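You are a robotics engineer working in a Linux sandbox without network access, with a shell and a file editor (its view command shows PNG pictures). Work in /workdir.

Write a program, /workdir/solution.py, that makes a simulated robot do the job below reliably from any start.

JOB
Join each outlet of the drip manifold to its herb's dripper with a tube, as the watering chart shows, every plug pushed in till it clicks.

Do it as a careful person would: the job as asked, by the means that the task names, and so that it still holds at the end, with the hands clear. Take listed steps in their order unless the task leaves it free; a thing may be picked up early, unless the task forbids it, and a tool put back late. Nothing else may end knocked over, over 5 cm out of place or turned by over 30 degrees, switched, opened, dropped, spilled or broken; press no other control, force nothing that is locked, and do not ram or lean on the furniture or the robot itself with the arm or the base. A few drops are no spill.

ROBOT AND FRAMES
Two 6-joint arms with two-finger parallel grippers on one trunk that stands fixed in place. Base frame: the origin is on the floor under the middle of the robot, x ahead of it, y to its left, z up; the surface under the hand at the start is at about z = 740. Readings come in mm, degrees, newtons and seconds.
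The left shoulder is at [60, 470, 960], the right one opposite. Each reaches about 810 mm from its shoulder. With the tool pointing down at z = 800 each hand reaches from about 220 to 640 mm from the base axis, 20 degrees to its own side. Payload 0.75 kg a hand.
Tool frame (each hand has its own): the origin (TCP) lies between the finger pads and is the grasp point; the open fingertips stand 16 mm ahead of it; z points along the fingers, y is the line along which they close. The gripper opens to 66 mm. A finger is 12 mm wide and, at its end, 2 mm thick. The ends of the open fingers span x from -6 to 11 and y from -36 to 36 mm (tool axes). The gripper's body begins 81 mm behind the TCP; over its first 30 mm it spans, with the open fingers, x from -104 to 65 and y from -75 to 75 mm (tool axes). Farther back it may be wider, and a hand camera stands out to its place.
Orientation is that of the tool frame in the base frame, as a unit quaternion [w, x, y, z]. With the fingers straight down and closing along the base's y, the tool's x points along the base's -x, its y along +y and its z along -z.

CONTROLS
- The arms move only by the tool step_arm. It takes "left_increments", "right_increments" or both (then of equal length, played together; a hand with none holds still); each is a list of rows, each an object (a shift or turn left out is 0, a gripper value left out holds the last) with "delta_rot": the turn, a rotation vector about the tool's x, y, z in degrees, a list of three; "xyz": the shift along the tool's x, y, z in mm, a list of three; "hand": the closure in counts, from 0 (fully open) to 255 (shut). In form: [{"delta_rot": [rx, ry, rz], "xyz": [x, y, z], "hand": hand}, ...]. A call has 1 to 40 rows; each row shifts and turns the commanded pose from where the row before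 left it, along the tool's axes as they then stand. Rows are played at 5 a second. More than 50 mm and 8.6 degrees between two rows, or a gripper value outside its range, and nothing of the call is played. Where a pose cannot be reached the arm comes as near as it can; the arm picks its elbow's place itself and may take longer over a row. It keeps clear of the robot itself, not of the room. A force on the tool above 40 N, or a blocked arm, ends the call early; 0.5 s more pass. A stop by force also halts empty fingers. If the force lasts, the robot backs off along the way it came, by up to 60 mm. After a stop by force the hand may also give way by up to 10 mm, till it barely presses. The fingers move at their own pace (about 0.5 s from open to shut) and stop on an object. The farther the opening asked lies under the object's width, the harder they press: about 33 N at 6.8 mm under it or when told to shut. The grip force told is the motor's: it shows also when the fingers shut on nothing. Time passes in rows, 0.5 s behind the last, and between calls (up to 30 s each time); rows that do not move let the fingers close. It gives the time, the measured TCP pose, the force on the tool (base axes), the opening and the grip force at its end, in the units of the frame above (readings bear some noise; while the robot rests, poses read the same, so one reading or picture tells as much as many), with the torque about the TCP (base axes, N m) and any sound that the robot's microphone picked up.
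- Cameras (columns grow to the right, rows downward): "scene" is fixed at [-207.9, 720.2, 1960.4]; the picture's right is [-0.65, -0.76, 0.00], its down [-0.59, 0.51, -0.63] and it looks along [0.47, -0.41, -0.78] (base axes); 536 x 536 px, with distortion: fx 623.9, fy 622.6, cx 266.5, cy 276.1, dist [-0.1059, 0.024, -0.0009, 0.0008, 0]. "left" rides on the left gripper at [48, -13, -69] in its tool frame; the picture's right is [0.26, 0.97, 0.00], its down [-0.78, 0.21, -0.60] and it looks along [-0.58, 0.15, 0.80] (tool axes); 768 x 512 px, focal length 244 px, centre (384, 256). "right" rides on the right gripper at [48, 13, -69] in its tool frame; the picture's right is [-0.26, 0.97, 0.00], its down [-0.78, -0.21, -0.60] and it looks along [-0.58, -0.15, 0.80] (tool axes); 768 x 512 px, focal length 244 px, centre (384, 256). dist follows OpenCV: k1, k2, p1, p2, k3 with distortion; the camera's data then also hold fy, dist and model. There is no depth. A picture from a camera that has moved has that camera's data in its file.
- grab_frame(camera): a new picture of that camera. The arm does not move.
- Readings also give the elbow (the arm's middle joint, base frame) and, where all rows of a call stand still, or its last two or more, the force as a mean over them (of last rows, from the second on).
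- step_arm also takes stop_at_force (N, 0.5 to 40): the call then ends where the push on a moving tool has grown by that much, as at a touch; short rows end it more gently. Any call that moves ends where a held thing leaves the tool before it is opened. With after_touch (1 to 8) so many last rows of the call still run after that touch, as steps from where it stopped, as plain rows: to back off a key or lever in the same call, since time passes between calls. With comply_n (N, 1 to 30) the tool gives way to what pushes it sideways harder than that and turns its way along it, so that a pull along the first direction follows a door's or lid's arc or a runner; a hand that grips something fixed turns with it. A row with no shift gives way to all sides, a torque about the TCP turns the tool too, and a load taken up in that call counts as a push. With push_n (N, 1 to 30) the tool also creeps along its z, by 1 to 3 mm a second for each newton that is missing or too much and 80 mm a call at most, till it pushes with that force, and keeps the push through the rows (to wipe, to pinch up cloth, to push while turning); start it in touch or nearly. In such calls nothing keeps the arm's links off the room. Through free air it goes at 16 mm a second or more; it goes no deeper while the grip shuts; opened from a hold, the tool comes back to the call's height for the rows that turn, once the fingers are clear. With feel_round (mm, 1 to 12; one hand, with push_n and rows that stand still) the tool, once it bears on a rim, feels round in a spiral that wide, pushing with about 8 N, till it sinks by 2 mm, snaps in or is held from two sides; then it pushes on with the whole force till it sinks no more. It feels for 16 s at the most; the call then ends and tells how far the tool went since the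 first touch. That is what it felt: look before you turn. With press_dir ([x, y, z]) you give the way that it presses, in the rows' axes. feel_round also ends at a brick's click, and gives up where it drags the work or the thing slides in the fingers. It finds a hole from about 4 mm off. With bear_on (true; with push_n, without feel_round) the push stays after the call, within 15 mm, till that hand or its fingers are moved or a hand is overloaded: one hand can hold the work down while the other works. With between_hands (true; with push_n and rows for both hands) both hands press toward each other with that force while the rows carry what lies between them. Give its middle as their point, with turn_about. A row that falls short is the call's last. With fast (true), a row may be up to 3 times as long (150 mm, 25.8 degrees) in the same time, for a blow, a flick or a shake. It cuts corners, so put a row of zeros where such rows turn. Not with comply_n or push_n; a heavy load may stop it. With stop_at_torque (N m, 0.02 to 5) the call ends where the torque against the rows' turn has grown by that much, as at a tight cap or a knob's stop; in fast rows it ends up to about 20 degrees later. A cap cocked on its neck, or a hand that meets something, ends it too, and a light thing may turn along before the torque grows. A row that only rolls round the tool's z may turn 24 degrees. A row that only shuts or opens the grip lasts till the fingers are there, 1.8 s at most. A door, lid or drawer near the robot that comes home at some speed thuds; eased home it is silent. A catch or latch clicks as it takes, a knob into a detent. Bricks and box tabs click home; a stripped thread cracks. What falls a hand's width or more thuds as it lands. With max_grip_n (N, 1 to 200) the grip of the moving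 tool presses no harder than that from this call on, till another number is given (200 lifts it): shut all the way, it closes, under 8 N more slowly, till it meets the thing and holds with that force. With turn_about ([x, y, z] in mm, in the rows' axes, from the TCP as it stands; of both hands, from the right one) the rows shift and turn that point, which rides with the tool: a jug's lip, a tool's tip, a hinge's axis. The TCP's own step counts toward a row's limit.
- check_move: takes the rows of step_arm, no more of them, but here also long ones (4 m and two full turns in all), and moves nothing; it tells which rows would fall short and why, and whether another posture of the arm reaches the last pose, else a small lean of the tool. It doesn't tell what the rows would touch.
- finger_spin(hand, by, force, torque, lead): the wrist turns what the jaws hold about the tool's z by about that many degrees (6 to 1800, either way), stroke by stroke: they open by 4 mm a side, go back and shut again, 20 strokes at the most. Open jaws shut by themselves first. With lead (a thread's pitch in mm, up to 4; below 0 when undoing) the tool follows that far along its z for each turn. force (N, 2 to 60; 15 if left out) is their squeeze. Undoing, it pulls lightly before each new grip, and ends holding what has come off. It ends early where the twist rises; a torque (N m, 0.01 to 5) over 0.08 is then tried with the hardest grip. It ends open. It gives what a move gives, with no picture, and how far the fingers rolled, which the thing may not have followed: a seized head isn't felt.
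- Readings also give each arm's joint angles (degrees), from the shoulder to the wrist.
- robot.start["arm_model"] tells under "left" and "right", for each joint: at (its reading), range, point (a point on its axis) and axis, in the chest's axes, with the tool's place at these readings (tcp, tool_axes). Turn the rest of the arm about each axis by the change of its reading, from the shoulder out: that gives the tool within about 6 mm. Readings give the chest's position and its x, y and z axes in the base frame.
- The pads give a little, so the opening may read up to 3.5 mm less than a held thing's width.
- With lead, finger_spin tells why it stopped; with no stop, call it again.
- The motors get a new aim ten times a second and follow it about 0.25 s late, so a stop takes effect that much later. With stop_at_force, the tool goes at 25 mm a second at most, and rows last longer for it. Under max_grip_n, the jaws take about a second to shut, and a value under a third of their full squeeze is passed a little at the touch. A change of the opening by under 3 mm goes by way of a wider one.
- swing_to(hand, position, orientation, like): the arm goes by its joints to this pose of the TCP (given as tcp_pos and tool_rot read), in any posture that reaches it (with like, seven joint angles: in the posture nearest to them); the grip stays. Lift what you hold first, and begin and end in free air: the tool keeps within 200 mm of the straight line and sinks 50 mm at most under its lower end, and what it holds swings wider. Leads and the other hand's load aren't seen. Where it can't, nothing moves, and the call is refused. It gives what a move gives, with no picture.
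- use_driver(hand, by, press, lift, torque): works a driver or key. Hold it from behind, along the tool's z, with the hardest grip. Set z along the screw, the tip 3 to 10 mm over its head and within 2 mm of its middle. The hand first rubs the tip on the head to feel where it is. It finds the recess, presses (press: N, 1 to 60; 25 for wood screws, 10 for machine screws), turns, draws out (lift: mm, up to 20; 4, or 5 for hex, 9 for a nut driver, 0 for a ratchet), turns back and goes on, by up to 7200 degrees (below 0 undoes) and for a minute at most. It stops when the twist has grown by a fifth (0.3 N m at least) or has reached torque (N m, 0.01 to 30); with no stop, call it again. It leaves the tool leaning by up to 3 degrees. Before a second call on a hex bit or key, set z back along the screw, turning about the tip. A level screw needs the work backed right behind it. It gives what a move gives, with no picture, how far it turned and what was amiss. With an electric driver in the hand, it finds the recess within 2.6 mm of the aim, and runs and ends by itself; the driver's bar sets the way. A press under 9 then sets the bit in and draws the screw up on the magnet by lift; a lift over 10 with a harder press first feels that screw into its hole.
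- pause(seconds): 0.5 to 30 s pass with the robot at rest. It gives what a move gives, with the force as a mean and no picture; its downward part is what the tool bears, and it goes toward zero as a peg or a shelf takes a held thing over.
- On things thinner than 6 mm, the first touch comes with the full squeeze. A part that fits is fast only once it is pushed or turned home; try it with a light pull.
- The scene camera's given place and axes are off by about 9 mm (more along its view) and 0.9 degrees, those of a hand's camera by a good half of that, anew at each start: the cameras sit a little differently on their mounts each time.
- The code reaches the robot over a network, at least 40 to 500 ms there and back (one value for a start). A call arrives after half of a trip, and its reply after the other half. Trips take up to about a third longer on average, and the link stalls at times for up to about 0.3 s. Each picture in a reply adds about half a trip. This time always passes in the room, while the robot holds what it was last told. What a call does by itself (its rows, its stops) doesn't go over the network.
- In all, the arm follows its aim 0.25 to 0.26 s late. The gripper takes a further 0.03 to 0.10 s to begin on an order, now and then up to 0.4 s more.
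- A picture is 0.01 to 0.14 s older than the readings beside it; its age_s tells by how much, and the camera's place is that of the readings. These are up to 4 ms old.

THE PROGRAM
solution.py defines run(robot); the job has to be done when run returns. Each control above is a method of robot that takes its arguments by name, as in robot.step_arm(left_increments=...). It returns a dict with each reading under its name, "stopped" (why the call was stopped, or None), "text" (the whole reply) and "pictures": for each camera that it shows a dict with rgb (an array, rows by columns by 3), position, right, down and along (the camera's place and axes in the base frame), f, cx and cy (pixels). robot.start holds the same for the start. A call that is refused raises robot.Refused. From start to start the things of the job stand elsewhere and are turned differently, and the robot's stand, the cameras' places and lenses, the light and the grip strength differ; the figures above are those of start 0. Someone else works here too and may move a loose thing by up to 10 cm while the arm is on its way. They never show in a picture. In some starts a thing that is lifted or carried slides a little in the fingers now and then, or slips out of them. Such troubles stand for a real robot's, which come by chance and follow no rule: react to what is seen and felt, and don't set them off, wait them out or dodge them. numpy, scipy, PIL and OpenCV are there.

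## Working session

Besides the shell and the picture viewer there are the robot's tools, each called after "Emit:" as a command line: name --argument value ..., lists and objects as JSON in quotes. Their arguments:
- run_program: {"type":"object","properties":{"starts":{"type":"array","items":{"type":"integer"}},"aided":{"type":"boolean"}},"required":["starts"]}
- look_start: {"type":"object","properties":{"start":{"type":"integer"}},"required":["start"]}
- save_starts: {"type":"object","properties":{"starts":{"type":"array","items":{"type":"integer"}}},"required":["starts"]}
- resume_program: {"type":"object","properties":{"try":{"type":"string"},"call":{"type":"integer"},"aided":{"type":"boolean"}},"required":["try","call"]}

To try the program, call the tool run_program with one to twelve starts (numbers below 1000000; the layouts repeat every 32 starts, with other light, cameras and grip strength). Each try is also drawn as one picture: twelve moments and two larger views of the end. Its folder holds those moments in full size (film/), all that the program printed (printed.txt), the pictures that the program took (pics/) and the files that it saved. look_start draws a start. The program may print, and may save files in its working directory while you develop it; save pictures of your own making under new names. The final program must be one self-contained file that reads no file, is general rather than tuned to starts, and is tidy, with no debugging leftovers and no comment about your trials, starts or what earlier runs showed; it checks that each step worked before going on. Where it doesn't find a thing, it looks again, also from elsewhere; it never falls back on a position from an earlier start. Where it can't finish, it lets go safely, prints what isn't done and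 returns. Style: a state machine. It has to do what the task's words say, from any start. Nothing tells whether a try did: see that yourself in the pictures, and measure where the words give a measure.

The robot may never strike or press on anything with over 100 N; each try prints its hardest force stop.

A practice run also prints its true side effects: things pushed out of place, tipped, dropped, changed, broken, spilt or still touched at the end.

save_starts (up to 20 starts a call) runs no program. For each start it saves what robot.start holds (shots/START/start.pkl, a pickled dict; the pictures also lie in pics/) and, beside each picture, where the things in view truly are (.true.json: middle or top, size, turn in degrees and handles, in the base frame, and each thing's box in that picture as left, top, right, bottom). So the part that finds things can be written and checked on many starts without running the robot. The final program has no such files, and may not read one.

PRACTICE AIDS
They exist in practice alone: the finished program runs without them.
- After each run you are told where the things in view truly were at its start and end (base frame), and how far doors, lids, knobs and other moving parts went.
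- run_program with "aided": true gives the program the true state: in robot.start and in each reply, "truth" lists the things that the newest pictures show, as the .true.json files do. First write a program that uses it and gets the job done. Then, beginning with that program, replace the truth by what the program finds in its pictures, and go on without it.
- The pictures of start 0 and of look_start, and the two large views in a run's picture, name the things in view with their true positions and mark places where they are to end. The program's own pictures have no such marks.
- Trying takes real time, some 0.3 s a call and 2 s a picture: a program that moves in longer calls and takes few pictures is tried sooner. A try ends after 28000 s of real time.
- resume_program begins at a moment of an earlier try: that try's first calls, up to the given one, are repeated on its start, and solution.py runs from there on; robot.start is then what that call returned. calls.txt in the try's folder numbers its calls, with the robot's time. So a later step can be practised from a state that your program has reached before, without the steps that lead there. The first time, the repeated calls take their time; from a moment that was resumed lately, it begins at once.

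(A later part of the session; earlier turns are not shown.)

View /workdir/dev/m.png

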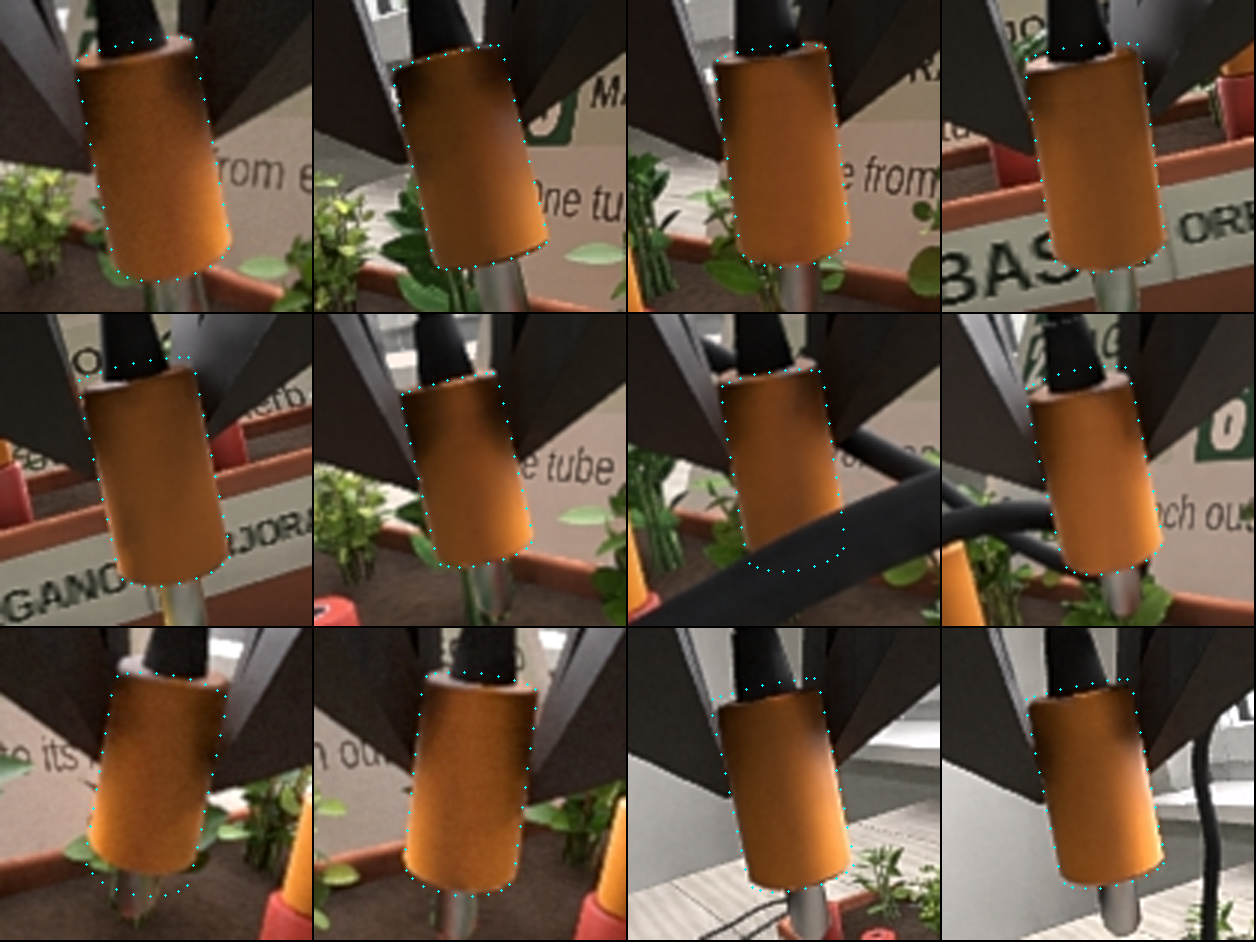

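```bash
cd /workdir; ls; ls dev dev/src; wc -l dev/src/*; cat dev/mk.sh; cat dev/src/a_head.py dev/src/b_arm.py
```

```text
__pycache__
dev
pics
runs
shots
solution.py
start0
dev:
ba0.py
ba1.py
cal0.pkl
cal10.pkl
cal11.pkl
cal2.pkl
cal3.pkl
cal4.pkl
cal5.pkl
cal6.pkl
cal7.pkl
e.py
e1.py
ed.py
err.py
fing.pkl
grips.pkl
grips.py
inhand.pkl
lg.py
lib0.py
m.png
m1.png
m2.py
m3.py
m4.py
mk.sh
mont.py
mont2.py
off.py
pushes.py
src
t1.py
t2.py
views0.pkl
views1.pkl

dev/src:
a_head.py
b_arm.py
c_picture.py
d_sockets.py
e_plugs.py
f_chart.py
g_tubes.py
h_rows.py
m_job.py
z_dev.py
   78 dev/src/a_head.py
  222 dev/src/b_arm.py
  136 dev/src/c_picture.py
  172 dev/src/d_sockets.py
  241 dev/src/e_plugs.py
  106 dev/src/f_chart.py
  107 dev/src/g_tubes.py
   71 dev/src/h_rows.py
  497 dev/src/m_job.py
   83 dev/src/z_dev.py
 1713 total
#!/bin/bash
# mk.sh [final | RUN CALL]
cd /workdir
if [ "$1" = final ]; then cat dev/src/[a-y]_*.py > solution.py
else cat dev/src/[a-z]_*.py > solution.py; [ -n "$1" ] && sed -i "s/^RESUME = None/RESUME = ('$1', $2)/" solution.py; fi
python -m py_compile solution.py && wc -l solution.py
"""Joins each outlet of the drip manifold to its herb's dripper, as the chart shows.

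The hands share the work on a tube. The holder picks it up just behind one plug and lets the
other plug hang; the inserter takes that plug in the air and pushes it into the dripper, then
takes the first plug from the holder and pushes it into the outlet.

Lengths are in mm, angles in degrees, forces in newtons; places are in the base frame.
"""
from dataclasses import dataclass, field
from enum import Enum, auto
from itertools import combinations, product
from operator import itemgetter

import cv2
import numpy as np
from scipy.optimize import least_squares, linear_sum_assignment, minimize
from scipy.spatial.transform import Rotation

TABLE_Z = 740.0
UP = np.array([0.0, 0.0, 1.0])


class Setback(Exception):
    """A step did not have the result that it should have had."""


# ---------------------------------------------------------------------------------- geometry

def unit(vector):
    vector = np.asarray(vector, float)
    return vector / np.linalg.norm(vector, axis=-1, keepdims=True)


def norm(vector):
    return float(np.linalg.norm(vector))


def turn(rotation_vector):
    return cv2.Rodrigues(np.radians(np.asarray(rotation_vector, float)))[0]


def turn_of(matrix):
    return np.degrees(Rotation.from_matrix(matrix).as_rotvec())


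def about_y(angle):
    c, s = np.cos(np.radians(angle)), np.sin(np.radians(angle))
    return np.array([[c, 0, s], [0, 1, 0], [-s, 0, c]])


def about_z(angle):
    c, s = np.cos(np.radians(angle)), np.sin(np.radians(angle))
    return np.array([[c, -s, 0], [s, c, 0], [0, 0, 1]])


def heading(azimuth):
    return about_z(azimuth)[:, 0]


def azimuth_of(vector):
    return float(np.degrees(np.arctan2(vector[1], vector[0])))


def angle_between(a, b):
    return float(np.degrees(np.arccos(np.clip(unit(a) @ unit(b), -1, 1))))


def aligning(a, b):
    """The smallest rotation that takes direction a to direction b."""
    axis = np.cross(a, b)
    return turn(axis / max(norm(axis), 1e-9) * angle_between(a, b))


def pointing(azimuth, pitch):
    """Tool axes: the fingers are raised by pitch from straight down, the camera below them."""
    return about_z(azimuth) @ about_y(-pitch) @ np.diag([-1.0, 1.0, -1.0])


# -------------------------------------------------------------------------------------- arms

UPPER_ARM, ELBOW_OFFSET, FOREARM, HAND = 305.9, 11.31, 300.0, 199.8
JOINT_LOW = np.array([-170, -100, 5, -170, -100, -170.0])
JOINT_HIGH = np.array([170, 67, 170, 170, 121, 170.0])
DEAD_BAND = np.array([0.3, 0.6, 0.5, 0.15, 0.15, 0.15])
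FINGER_TIP, PAD_MIDDLE, FULL_OPENING = 16.0, 2.5, 66.0
LEAST_WRIST_BEND = 12.0
TUBE_OPENING, PLUG_OPENING = (1.2, 6.0), (10.0, 15.5)


class Arm:
    """One arm with its hand and camera.

    joints is what the motors read, offsets what they are off by, and aim what they were last
    told; position and axes are the best knowledge of the true tool pose. load is the pose, in
    the tool frame, of the plug that is held: by itself (by_plug) or by the tube behind it.
    """

    def __init__(self, robot, side):
        self.robot, self.side, self.partner = robot, side, None
        self.sign = 1 if side == "left" else -1
        self.shoulder = np.array([60.0, 470.0 * self.sign, 960.0])
        self.offsets = np.zeros(6)
        self.tool_shift = np.zeros(3)
        self.colour_gains = np.ones(3, np.float32)
        self.load, self.by_plug = None, False
        position, axes = self.take_readings(robot.start)
        self.aim = self.joints.copy()
        camera = robot.start["pictures"][side]
        self.told_mount = (axes.T @ (np.array(camera["position"]) - position),
                           axes.T @ camera_axes(camera))
        self.mount = self.told_mount

    def forward(self, joints):
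        waist = about_z(joints[0])
        forearm = waist @ about_y(joints[1] + joints[2])
        axes = forearm @ about_z(joints[3]) @ about_y(joints[4]) @ about_z(joints[5])
        elbow = self.shoulder + UPPER_ARM * (waist @ about_y(joints[1] + ELBOW_OFFSET))[:, 2]
        return elbow + FOREARM * forearm[:, 2] + HAND * axes[:, 2], axes

    def true_pose(self, joints):
        position, axes = self.forward(joints + self.offsets)
        return position + axes @ self.tool_shift, axes

    def solutions(self, position, axes):
        """The joint readings at which the tool truly has this pose."""
        wrist = position - axes @ (self.tool_shift + [0, 0, HAND]) - self.shoulder
        span = norm(wrist)
        if not 150 < span < UPPER_ARM + FOREARM - 4:
            return []
        lean = np.degrees(np.arctan2(np.hypot(wrist[0], wrist[1]), wrist[2]))
        upper, fore = (np.degrees(np.arccos((a * a + span * span - b * b) / (2 * a * span)))
                       for a, b in ((UPPER_ARM, FOREARM), (FOREARM, UPPER_ARM)))
        arm = [azimuth_of(wrist), lean - upper - ELBOW_OFFSET, upper + fore + ELBOW_OFFSET]
        rest = (about_z(arm[0]) @ about_y(lean + fore)).T @ axes
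        roll, twist = azimuth_of(rest[:, 2]), azimuth_of([-rest[2, 0], rest[2, 1]])
        bend = np.degrees(np.arccos(np.clip(rest[2, 2], -1, 1)))
        choices = [np.array(arm + wrist_joints) - self.offsets for wrist_joints in
                   ([roll, bend, twist], [roll % 360 - 180, -bend, twist % 360 - 180])]
        return [joints for joints in choices if (joints > JOINT_LOW).all() and (joints < JOINT_HIGH).all()]

    def reaches(self, position, axes, least_bend=LEAST_WRIST_BEND):
        return any(abs(joints[4]) >= least_bend for joints in self.solutions(position, axes))

    def route(self, start, position, axes):
        """Joint readings along a nearly straight way from those at start to this pose."""
        first_position, first_axes = self.true_pose(start)
        shift, spin = position - first_position, turn_of(axes @ first_axes.T)
        count = int(max(norm(shift) / 70, norm(spin) / 20)) + 1
        ways = [(0, [start])]
        for share in np.arange(1, count + 1) / count:
            choices = self.solutions(first_position + share * shift, turn(share * spin) @ first_axes)
            ways = [min(((cost + norm(joints - way[-1]) ** 2, way + [joints]) for cost, way in ways),
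                        key=itemgetter(0)) for joints in choices] or ways
        way = min(ways, key=lambda way: way[0] + 0.3 * way[1][-1][3] ** 2)[1]
        if not choices or (count == 1 and abs(way[1][4] - start[4]) > 50):
            raise Setback(f"the {self.side} arm has no way to {np.round(position)}")
        return way[1:]

    def jacobian(self, joints):
        """Shift and turn of the tool for a degree of each joint."""
        position, axes = self.forward(joints)
        columns = []
        for step in 0.01 * np.eye(6):
            moved, turned = self.forward(joints + step)
            spin = turned @ axes.T
            columns.append(np.r_[moved - position,
                                 np.degrees([spin[2, 1], spin[0, 2], spin[1, 0]])])
        return np.array(columns).T / 0.01

    def _matched(self, joints, position, axes):
        """The coarse joint readings, trimmed to agree with the finer pose reading."""
        model_position, model_axes = self.forward(joints)
        miss = np.r_[position - model_position, turn_of(axes @ model_axes.T)]
        weight = np.array([5, 5, 5, 12, 12, 12.0])
        system = np.vstack([self.jacobian(joints) * weight[:, None], 3 * np.eye(6)])
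        return joints + np.linalg.lstsq(system, np.r_[miss * weight, np.zeros(6)], rcond=None)[0]

    def take_readings(self, reply):
        w, x, y, z = reply[self.side + "_tool_rot"]
        axes = Rotation.from_quat([x, y, z, w]).as_matrix()
        position = np.array(reply[self.side + "_tcp_pos"], float)
        joints = np.delete(np.array(reply[self.side + "_joint angles"], float), 2)
        joints *= [self.sign * -1, 1, 1, self.sign * -1, 1, self.sign * -1]
        self.joints = self._matched(joints, position, axes)
        self.opening = float(reply[self.side + "_gripper_width"])
        return position, axes

    @property
    def position(self):
        return self.true_pose(self.joints)[0]

    @property
    def axes(self):
        return self.true_pose(self.joints)[1]

    @property
    def pose(self):
        return self.true_pose(self.joints)

    def look(self):
        camera = self.robot.grab_frame(camera=self.side)["pictures"][self.side]
        axes = camera_axes(camera) @ self.told_mount[1].T
        position = np.array(camera["position"]) - axes @ self.told_mount[0]
        self.joints = self._matched(self.joints, position, axes)
        return Picture(self, camera)

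    def rows_through(self, way):
        poses = [self.forward(joints) for joints in way]
        return [{"xyz": (axes.T @ (next_position - position)).tolist(),
                 "delta_rot": turn_of(axes.T @ next_axes).tolist()}
                for (position, axes), (next_position, next_axes) in zip(poses, poses[1:])]

    def row_counts(self, way, step):
        """How many rows it takes to get to each point of the way."""
        counts, pieces = [0], 4
        for start, goal in zip(way, way[1:]):
            sizes = [max(norm(row["xyz"]) / step, norm(row["delta_rot"]) / 6.5)
                     for row in self.rows_through(np.linspace(start, goal, pieces + 1))]
            counts.append(counts[-1] + max(pieces * max(sizes), np.abs(goal - start).max() / 10, 0.01))
        return counts

    def review_aim(self, before):
        """Draws the aim toward where it must lie for friction to leave the joints as they are."""
        moved = self.joints - before
        likely = np.where(np.abs(moved) > 0.3, self.joints + DEAD_BAND * np.sign(moved),
                          np.clip(self.aim, self.joints - DEAD_BAND, self.joints + DEAD_BAND))
        self.aim = likely if np.abs(likely - self.aim).max() > 3 else 0.6 * likely + 0.4 * self.aim

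    def move(self, *poses, **options):
        return travel(*({self: pose} for pose in poses), **options)

    def settle(self, position, axes, tolerance, step=15):
        """Moves to a pose and makes up for what friction leaves over."""
        for _ in range(4):
            self.move((position, axes), step=step)
            miss = self.position - position
            if norm(miss * [1, 1, 0.6]) < tolerance:
                break

    def open_to(self, opening):
        self.load = None
        play({self: [{"hand": round(255 * (1 - opening / FULL_OPENING))}]})

    def rest(self, seconds):
        reply = self.robot.pause(seconds=seconds)
        self.take_readings(reply)
        self.partner.take_readings(reply)

    @property
    def holds(self):
        """Whether the fingers are still as far apart as the load needs."""
        low, high = PLUG_OPENING if self.by_plug else TUBE_OPENING
        return self.load is not None and low < self.opening < high


def play(rows, **options):
    """Plays rows on one or both arms; a stop leaves the aims where the arms are."""
    first_arm = next(iter(rows))
    for first in range(0, max(map(len, rows.values())), 40):
        reply = first_arm.robot.step_arm(**{arm.side + "_increments": own[first:first + 40]
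                                            for arm, own in rows.items()}, **options)
        first_arm.take_readings(reply)
        first_arm.partner.take_readings(reply)
        if reply["stopped"]:
            for arm in rows:
                arm.aim = arm.joints.copy()
            break
    return reply


def travel(*legs, step=40, **options):
    """Moves through the legs, each of which gives a tool pose for the arms that move in it."""
    arms = {arm for leg in legs for arm in leg}
    aims = {arm: arm.aim for arm in arms}
    goals = {arm: arm.joints for arm in arms}
    rows, before = {arm: [] for arm in arms}, {}
    for leg in legs:
        ways = {arm: [aims[arm]] for arm in arms}
        for arm, pose in leg.items():
            for joints in arm.route(goals[arm], *pose):
                before[arm], goals[arm], change = goals[arm], joints, joints - goals[arm]
                aims[arm] = np.where(np.abs(change) > 0.1, joints + DEAD_BAND * np.sign(change), aims[arm])
                ways[arm].append(aims[arm])
        counts = {arm: arm.row_counts(ways[arm], step) for arm in arms}
        total = int(max(own[-1] for own in counts.values())) + 1
        for arm in arms:
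            moments = np.linspace(0, counts[arm][-1], total + 1)
            rows[arm] += arm.rows_through(np.transpose([np.interp(moments, counts[arm], joint)
                                                        for joint in np.transpose(ways[arm])]))
    for arm in arms:
        arm.aim = aims[arm]
    reply = play(rows, **options)
    if reply["stopped"] and "stop_at_force" not in options:
        raise Setback(f"a move was stopped: {reply['stopped']}")
    if not reply["stopped"]:
        for arm in arms:
            arm.review_aim(before[arm])
    return reply
```

```bash
cd /workdir; cat dev/src/m_job.py
```

```text
# ------------------------------------------------------------------------------------- poses

GRIP_POINT, GRIP_ABOVE_MIDDLE = np.array([PAD_MIDDLE, 0, 5.4]), 8.0
GRIP_PITCHES = (50, 55, 60)
STEM_TIP = PLUG_LENGTH / 2 + STEM_LENGTH

# A view is the place of the hand, and the azimuth and pitch of its fingers.
TABLE_VIEWS = {"left": [((380, 420, 1000), -15, 2), ((490, 420, 1000), -15, 10)],
               "right": [((380, -250, 1000), 15, 2), ((490, -250, 1000), 15, 10)]}
MIDDLE_VIEWS = {"left": [((335, 130, 1020), -20, -2), ((430, 190, 1030), -35, 10)],
                "right": [((335, -20, 1020), 20, -2), ((430, -50, 1030), 35, 10)]}
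ROW_VIEWS = {"left": [((470, 250, 930), -65, 35), ((410, 120, 980), -15, 16), ((440, 110, 960), -15, 40)],
             "right": [((470, -120, 930), 65, 35), ((390, 20, 950), 35, 28), ((430, 50, 960), 25, 50)]}
LABEL_VIEWS = {"left": ((370, 130, 890), -15, 55), "right": ((370, 10, 890), 15, 55)}
CHART_VIEW = ((380, 0, 960), 8, 72)
VIEW_SHIFTS = ((0, 0, 0), (-30, 35, 20), (25, -35, 25), (-45, -20, 45))


def view_pose(view, shift=(0, 0, 0)):
    place, azimuth, pitch = view
    return np.add(place, shift, dtype=float), pointing(azimuth, pitch)


def shifted(pose, shift):
    return pose[0] + shift, pose[1]


def first_reachable(arm, poses, least_bend=LEAST_WRIST_BEND):
    for pose in poses:
        if arm.reaches(*pose, least_bend):
            return pose
    raise Setback(f"the {arm.side} arm has no pose for the next step")


def ideal_grip(pitch):
    """A plug, in the tool frame, that stands upright when the fingers have this pitch."""
    axis = about_y(pitch) @ UP
    return Plug(GRIP_POINT + GRIP_ABOVE_MIDDLE * axis, axis)


def upright(grip, middle, azimuth, dip=0.0):
    """The tool pose that has the held plug at this place: upright, unless the hand is to dip."""
    axes = pointing(azimuth, np.degrees(np.arctan2(grip.axis[0], grip.axis[2])) - dip)
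    return middle - axes @ grip.middle, axes


def approach(arm, grips, row, number):
    """One of these grips, and an azimuth, with which the arm gets a plug into the socket."""
    seat = row.sockets()[number] + SEAT_HEIGHT * UP
    options = sorted((rank + 2 * index, index, slant) for index in range(len(grips))
                     for rank, slant in enumerate(row.slants))
    for _, index, slant in options:
        azimuth = row.azimuth + 90 - arm.sign * slant
        if all(arm.reaches(*upright(grips[index], seat + shift, azimuth), bend)
               for shift, bend in ((0, LEAST_WRIST_BEND), (12 * heading(azimuth), 0),
                                   (70 * UP - 40 * heading(azimuth), 0))):
            return grips[index], azimuth
    raise Setback(f"the {arm.side} arm does not reach {row.name} {number + 1}")


def take_pose(grip, plug, azimuth, gap):
    """The pose for gripping a hanging plug, or this far short of that."""
    lean = np.degrees(np.arctan2(plug.axis @ heading(azimuth), -plug.axis[2]))
    return upright(grip, plug.middle - gap * heading(azimuth), azimuth, -np.clip(lean, -20, 25))


def escort_pose(arm, middle):
    """A pose that keeps the held end high, and the tube slack, while its other plug is here."""
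    azimuth = azimuth_of(middle - arm.shoulder)
    spans = (((120, 170), (160, 150), (200, 120), (240, 100)) if arm.by_plug else
             ((80, 240), (120, 230), (160, 215), (195, 195), (230, 170), (260, 130)))
    return first_reachable(arm, ((middle + rise * UP - back * heading(azimuth), pointing(azimuth, pitch))
                                 for back, rise in spans
                                 for pitch in ((25, 35, 45, 55) if arm.by_plug else (45, 55, 65, 75))))


def park(arm):
    """Takes the empty hand back, up and out to its own side."""
    home = np.array([340.0, 50 + 300 * arm.sign, 1030]), pointing(-15 * arm.sign, 15)
    if norm(arm.position - home[0]) > 30:
        back = shifted(arm.pose, -70 * arm.axes[:, 2])
        raised = shifted(back, max(950 - back[0][2], 0) * UP)
        arm.move(*(pose for pose in (back, raised) if pose[0][2] < 1100 and arm.reaches(*pose, 0)), home)


# --------------------------------------------------------------------------------------- job

MOST_SETBACKS, MOST_REPEATS, MOST_CHECKS = 14, 3, 4


class State(Enum):
    SURVEY = auto()
    CHOOSE = auto()
    FETCH = auto()
    PRESENT = auto()
    TAKE = auto()
    CARRY = auto()
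    INSERT = auto()
    UNPLUG = auto()
    RECOVER = auto()
    LET_GO = auto()
    CHECK = auto()
    DONE = auto()


class Job:
    """The state machine. Each state's method does its step, checks it and gives the next state."""

    def __init__(self, robot):
        self.robot = robot
        self.left, self.right = Arm(robot, "left"), Arm(robot, "right")
        self.left.partner, self.right.partner = self.right, self.left
        self.outlets, self.drippers = outlet_row(), dripper_row()
        self.links, self.chart_stand = {}, None
        self.outlet, self.holder, self.inserter = None, self.left, self.right
        self.hanging = None
        self.setbacks = self.repeats = self.checks = 0
        self.abandoned = set()
        self.steps = {state: getattr(self, state.name.lower()) for state in State if state is not State.DONE}

    def run(self, state=State.SURVEY):
        while state is not State.DONE:
            state = self.advance(state)
        self.report()

    def advance(self, state):
        try:
            return self.steps[state]()
        except (Setback, self.robot.Refused) as setback:
            print(f"{state.name}: {setback}")
            self.setbacks += 1
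            self.repeats += 1
            if self.setbacks > MOST_SETBACKS + 3:
                return State.DONE
            stuck = self.setbacks >= MOST_SETBACKS or self.repeats > MOST_REPEATS
            return State.LET_GO if stuck else State.RECOVER

    def report(self):
        if not self.links:
            print("Not done: the chart and the sockets were not made out, so no tube is plugged in.")
        for outlet, dripper in sorted(self.links.items()):
            if outlet not in self.outlets.taken or dripper not in self.drippers.taken:
                print(f"Not done: outlet {outlet + 1} is not joined to its dripper.")

    # ---- where the work on the present tube stands

    @property
    def ends(self):
        """The row and number of the tube's two sockets, in the order in which they are plugged."""
        return (self.drippers, self.links[self.outlet]), (self.outlets, self.outlet)

    @property
    def plugged(self):
        return [(row, number) for row, number in self.ends if number in row.taken]

    @property
    def loaded(self):
        return [arm for arm in (self.inserter, self.holder) if arm.holds]

    def socket_for(self, arm):
        return self.ends[1 if self.plugged or arm is self.holder else 0]

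    def next_step(self):
        """The step that follows from what is plugged in and what the hands hold."""
        if not self.links:
            return State.SURVEY
        if self.outlet is None or len(self.plugged) == 2:
            return State.CHOOSE
        if not self.loaded:
            return State.UNPLUG if self.plugged else State.FETCH
        if len(self.plugged) + len(self.loaded) == 2 and self.loaded[0].by_plug:
            return State.CARRY
        return State.PRESENT

    def require_hold(self, *arms):
        for arm in arms:
            if not arm.holds:
                raise Setback(f"the {'plug' if arm.by_plug else 'tube'} has slipped from the {arm.side} hand")

    # ---- the states

    def survey(self):
        """Calibrates the hands on the sockets, and reads the chart and the labels."""
        shift = VIEW_SHIFTS[self.setbacks % len(VIEW_SHIFTS)]
        arms = self.right, self.left
        pictures = {arm: [] for arm in arms}
        for arm in arms:
            arm.offsets, arm.tool_shift = np.zeros(6), np.zeros(3)
        play({arm: [{"hand": 0}] for arm in arms})
        for index in range(2):
            travel({arm: view_pose(TABLE_VIEWS[arm.side][index], shift) for arm in arms})
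            for arm in arms:
                pictures[arm].append(arm.look())
        for arm in arms:
            calibrate_colours(arm, pictures[arm])
            calibrate_mount(arm, pictures[arm] + [Picture(arm, self.robot.start["pictures"][arm.side])])
        labels = []
        for arm in arms:
            for view in ROW_VIEWS[arm.side] + [LABEL_VIEWS[arm.side]]:
                arm.move(view_pose(view, shift))
                pictures[arm].append(arm.look())
            labels.append(pictures[arm].pop())
            if arm is self.right:
                arm.move(view_pose(CHART_VIEW, shift))
                chart = arm.look()
            park(arm)
        calibrate_joints(arms, [self.outlets, self.drippers], sum(pictures.values(), []))
        for picture in labels + [chart]:
            picture.place()
        self.chart_stand = find_chart(chart)
        self.links = match_labels(chart_words(chart, self.chart_stand), labels, self.drippers)
        return State.CHOOSE

    def choose(self):
        """Picks the next link. Each hand works outward from the middle, so no tube is in its way."""
        outlet_of = {dripper: outlet for outlet, dripper in self.links.items()}
        for dripper in (3, 4, 5, 2, 1, 0):
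            self.outlet = outlet_of[dripper]
            if len(self.plugged) < 2 and self.outlet not in self.abandoned:
                self.inserter = self.right if dripper >= 3 else self.left
                self.holder = self.inserter.partner
                self.setbacks = self.repeats = 0
                return self.next_step()
        self.outlet = None
        return State.CHECK

    def picks_in(self, picture, around=None, reach=np.inf):
        """A way to grip the tube of each loose plug in the picture."""
        rows = self.outlets, self.drippers
        obstacles = Obstacles(rows, self.chart_stand)
        seated = [picture.project(row.sockets()[n] + SEAT_HEIGHT * UP) for row in rows for n in row.taken]
        picks = [plan_pick(picture.arm, picture, plug, obstacles)
                 for plug in plugs_on_table(picture, around, reach)
                 if obstacles.clearance(plug.middle[None]) > 3
                 and all(norm(picture.project(plug.middle) - pixel) > 12 for pixel in seated)]
        return [pick for pick in picks if pick]

    def search(self):
        """The hand that has found a loose tube, and its way to grip it."""
        places = [(self.holder, TABLE_VIEWS), (self.holder, MIDDLE_VIEWS),
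                  (self.inserter, MIDDLE_VIEWS), (self.inserter, TABLE_VIEWS)]
        if self.setbacks:
            places.insert(0, places.pop(1))
        for arm, views in places:
            park(arm.partner)
            arm.open_to(FULL_OPENING)
            picks = []
            for view in views[arm.side]:
                arm.move(view_pose(view, VIEW_SHIFTS[self.repeats % len(VIEW_SHIFTS)]))
                picks += self.picks_in(arm.look())
                if any(pick.cost < 0.8 for pick in picks):
                    break
            if picks:
                picks.sort(key=lambda pick: pick.cost + pick.point[0] / 400)
                return arm, picks[self.repeats // 2 % len(picks)]
        raise Setback("no tube is found that can be gripped")

    def fetch(self):
        """A hand grips a tube a little behind one of its plugs and lifts it."""
        arm, pick = self.search()
        for gap, reach in ((90, 60), (22, 12)):
            arm.move(pick.pose(gap))
            picks = self.picks_in(arm.look(), pick.plug.middle, reach)
            if not picks:
                raise Setback("the tube is not where it was")
            pick = min(picks, key=lambda new: new.cost + norm(new.point - pick.point) / 20)
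        arm.open_to(pick.opening)
        arm.settle(*pick.pose(12), tolerance=1.5)
        for _ in range(3):
            arm.move(pick.pose(-12), step=3, stop_at_force=6)
            if (arm.position + FINGER_TIP * arm.axes[:, 2])[2] < TABLE_Z + 3:
                break
        arm.open_to(0)
        arm.load, arm.by_plug = pick.plug.seen_from(*arm.pose), False
        if not arm.holds:
            raise Setback("the fingers have not shut on one tube")
        risen = first_reachable(arm, (shifted(pick.pose(0), [-back, 0, 200]) for back in (20, 60, 120)), 0)
        high = first_reachable(arm, ((np.array([330, risen[0][1], height]), pointing(-25 * arm.sign, 30))
                                     for height in (1170, 1130, 1090)), 0)
        arm.move(pick.pose(40), risen, high, step=30)
        self.require_hold(arm)
        self.repeats = 0
        return State.PRESENT

    def present(self):
        """The hand that holds the tube lets the next plug hang where the other hand can take it."""
        giver = self.loaded[0]
        if self.plugged:
            outlet, dripper = self.outlets.sockets()[self.outlet], self.drippers.sockets()[self.links[self.outlet]]
            pitch = 75 - np.degrees(np.arctan2(12.5 - giver.load.middle[2], giver.load.middle[0]))
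            axes = pointing(-65 * giver.sign, pitch)
            place = np.array([outlet[0] - 65, 0.65 * dripper[1] + 0.35 * outlet[1], 915])
            pose = first_reachable(giver, ((place + [0, giver.sign * aside, 0] - axes @ giver.load.middle, axes)
                                           for aside in range(0, 200, 15)), 0)
            self.hanging = Plug(pose[0] + axes @ giver.load.middle, -UP)
            above = first_reachable(giver, (shifted(pose, [0, giver.sign * aside, 90])
                                            for aside in range(0, 100, 15)), 0)
            giver.move(above, pose, step=25)
        else:
            azimuth = -35 * giver.sign
            axes = pointing(azimuth, 25 if giver.by_plug else 45)
            pose = first_reachable(giver, ((np.array([305.0, giver.sign * aside, 1195]), axes)
                                           for aside in range(0, 200, 15)))
            self.hanging = Plug(pose[0] + 60 * heading(azimuth) - (260 if giver.by_plug else 220) * UP, -UP)
            giver.move(pose, step=30)
        self.require_hold(giver)
        return State.TAKE

    def take(self):
        """The free hand grips the hanging plug, which it has seen from two sides."""
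        giver = self.loaded[0]
        arm, plug = giver.partner, self.hanging
        grip, _ = approach(arm, [ideal_grip(pitch) for pitch in GRIP_PITCHES], *self.socket_for(arm))
        azimuth = -75 * arm.sign

        def side_pose(gap):
            return first_reachable(arm, (upright(grip, plug.middle - gap * heading(side), side)
                                         for side in azimuth - arm.sign * np.array([25, 18, -25])), 0)

        arm.open_to(FULL_OPENING)
        arm.move(shifted(side_pose(130), 30 * UP))
        self.require_hold(giver)
        _, plug = sight_plug(arm, plug, 60 if self.plugged else 120)
        arm.move(side_pose(55), step=25)
        views = [sight_still_plug(arm, Plug(plug.middle, unit(plug.axis - UP)), 50)]
        for gap in (25, 0, 0, 0, 0):
            arm.move(take_pose(grip, merged(views), azimuth, gap), step=15)
            views = [views[0], sight_plug(arm, merged(views), 30)]
            plug = merged(views)
            if gap:
                arm.open_to(44)
            elif norm((plug.seen_from(*arm.pose).middle - grip.middle) * [1, 0.5, 1]) < 3.5:
                break
        else:
            raise Setback("the plug does not come between the fingers")
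        expected = plug.seen_from(*arm.pose)
        arm.open_to(0)
        expected = Plug(expected.middle * [1, 0, 1], unit(expected.axis * [1, 0, 1]))
        arm.load, arm.by_plug = plug_in_hand(arm.look(), expected), True
        if not arm.holds:
            raise Setback("the fingers have not shut on the plug")
        if not giver.by_plug and (self.plugged or giver is self.inserter):
            giver.open_to(36)
            park(giver)
        self.repeats = 0
        return self.next_step()

    def way_to(self, arm, row, number, azimuth, start):
        """Places on the way from start to near a socket, round the tubes that are plugged in."""
        top = row.sockets()[number]
        near = top + (75 * UP - 45 * heading(azimuth) if row is self.drippers else 90 * UP - 30 * heading(azimuth))
        if norm((start - top)[:2]) < 70 and start[2] < near[2] + 30:
            return [near]
        if row is self.outlets:
            return [np.array([top[0] - 75, near[1], max(near[2] + 15, start[2] - 40)]), near]
        taken = [each.sockets()[n][1] for each in (self.outlets, self.drippers) for n in each.taken]
        aside = arm.sign * max(arm.sign * y + 60 for y in taken + [top[1] - 20 * arm.sign])
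        return [np.array([self.outlets.middle[0] - 70, aside, 950]), np.array([near[0], aside, 925]), near]

    def carry(self):
        """The plug is brought near its socket; a hand that holds the other end comes along."""
        arms = self.loaded
        arm = arms[0]
        row, number = self.socket_for(arm)
        _, azimuth = approach(arm, [arm.load], row, number)
        if len(arms) == 1:
            park(arm.partner)
        legs = []
        for place in self.way_to(arm, row, number, azimuth, arm.load.carried_by(*arm.pose).middle):
            if row is self.outlets:
                place = place + self.repeats * (15 * UP - 15 * heading(azimuth))
            legs.append({arm: upright(arm.load, place, azimuth, 12 if row is self.outlets else 0),
                         **{escort: escort_pose(escort, place) for escort in arms[1:]}})
        travel(*legs, step=25)
        self.require_hold(*arms)
        return State.INSERT

    def insert(self):
        """The hand pushes its plug into the socket till it clicks, and lets go."""
        arm = self.loaded[0]
        row, number = self.socket_for(arm)
        pictures = [arm.look()]
        arm.load = plug_in_hand(pictures[0], arm.load)
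        if row is self.outlets:
            before = row.sockets()[number]
            follow_manifold(pictures[0], row)
            if norm(row.sockets()[number] - before) > 20:
                return State.CARRY
        _, azimuth = approach(arm, [arm.load], row, number)
        top = socket_top(pictures, row, row.sockets()[number], 10)

        def over(height, back=0):
            return upright(arm.load, top + (STEM_TIP + height) * UP - back * heading(azimuth), azimuth)

        # The last moves all go the same way, so that the joints' friction does not change sides.
        for _ in range(3):
            arm.move(over(20, 12), step=15)
            pictures.append(arm.look())
            self.require_hold(arm)
            arm.load = plug_in_hand(pictures[-1], arm.load)
            top = socket_top(pictures, row, top, 8)
            arm.move(over(6), step=8)
            if norm((arm.load.carried_by(*arm.pose).along(STEM_TIP) - top)[:2]) < 3:
                break
            arm.move(over(40, 25), step=15)
        else:
            raise Setback(f"the plug does not come to rest over the {row.name}")
        reply = play({arm: [{}] * 5}, push_n=15, feel_round=6, press_dir=(arm.axes.T @ -UP).tolist())
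        arm.aim = arm.joints.copy()
        if "snap" not in str(reply.get("heard")):
            arm.move(shifted(arm.pose, 40 * UP), step=10)
            raise Setback("the plug has not clicked")
        row.taken.add(number)
        self.repeats = 0
        arm.open_to(row.finger_room)
        arm.move(shifted(arm.pose, 12 * UP - 40 * heading(azimuth)), step=10)
        arm.move(shifted(arm.pose, 40 * UP - 60 * heading(azimuth)))
        return self.next_step()

    def unplug(self):
        """The tube's loose end cannot be told in advance, so its seated plug is drawn out again."""
        arm = self.inserter
        row, number = self.plugged[0]
        grip, azimuth = approach(arm, [ideal_grip(pitch) for pitch in GRIP_PITCHES], row, number)
        seated = Plug(row.sockets()[number] + SEAT_HEIGHT * UP, -UP)
        arm.open_to(row.finger_room)
        front = seated.middle + 12 * UP - 40 * heading(azimuth)
        places = self.way_to(arm, row, number, azimuth, arm.position)[:-1] + [front + 40 * UP - 30 * heading(azimuth)]
        arm.move(*(upright(grip, place, azimuth) for place in places + [front]), step=25)
        picture = arm.look()
        found = plugs_in_air(picture, seated, 25)
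        if not found:
            row.taken.discard(number)
            raise Setback(f"there is no plug in {row.name} {number + 1}")
        arm.settle(*upright(grip, seated.middle, azimuth), tolerance=2.5, step=10)
        expected = seated.seen_from(*arm.pose)
        arm.open_to(0)
        arm.load, arm.by_plug = plug_in_hand(arm.look(), expected), True
        self.require_hold(arm)
        row.taken.discard(number)
        arm.move(shifted(arm.pose, 35 * UP), step=4)
        arm.move(first_reachable(arm, (upright(grip, seated.middle + 190 * UP - back * heading(azimuth), azimuth, 15)
                                       for back in (40, 80, 120)), 0), step=25)
        self.require_hold(arm)
        return State.PRESENT

    def recover(self):
        """Hands that have lost their hold get out of the way, and the work goes on from there."""
        self.inserter.rest(1)
        for arm in (self.inserter, self.holder):
            if not arm.holds:
                arm.open_to(max(arm.opening, 27))
                park(arm)
        return self.next_step()

    def let_go(self):
        """Lays down what the hands hold, to begin this tube anew or to leave it undone."""
        self.repeats = 0
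        for arm in self.loaded:
            y = 50 + 300 * arm.sign
            if self.plugged or len(self.loaded) == 2:
                y = arm.position[1]
            else:
                arm.move((np.array([330, y, 1100]), pointing(-25 * arm.sign, 30)),
                         (np.array([520, y, 960]), pointing(-15 * arm.sign, 25)), step=30)
            if len(self.loaded) == 1:
                arm.move((np.array([335, y, 805]), pointing(-25 * arm.sign, 20)), step=20)
            arm.open_to(36)
            park(arm)
        if self.setbacks >= MOST_SETBACKS:
            if self.outlet is None:
                return State.DONE
            self.abandoned.add(self.outlet)
            self.outlet = None
        return State.RECOVER

    def check(self):
        """Looks whether every plug still sits in its socket; links that have come apart are redone."""
        self.checks += 1
        rows = self.outlets, self.drippers
        unseen = {(row, number) for row in rows for number in row.taken}
        x, y = self.outlets.middle
        for arm in (self.left, self.right):
            park(arm.partner)
            arm.open_to(FULL_OPENING)
            for view in (((x - 100, y + 60 * arm.sign, 900), -15 * arm.sign, 35),
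                         ((x - 20, y + 230 * arm.sign, 1000), -50 * arm.sign, 25)):
                arm.move(view_pose(view))
                picture = arm.look()
                unseen = {(row, number) for row, number in unseen if not sits_in(picture, row.sockets()[number])}
        park(self.right)
        print("unseen", [(row.name, number) for row, number in unseen])
        return State.DONE


def run(robot):
    Job(robot).run()
```

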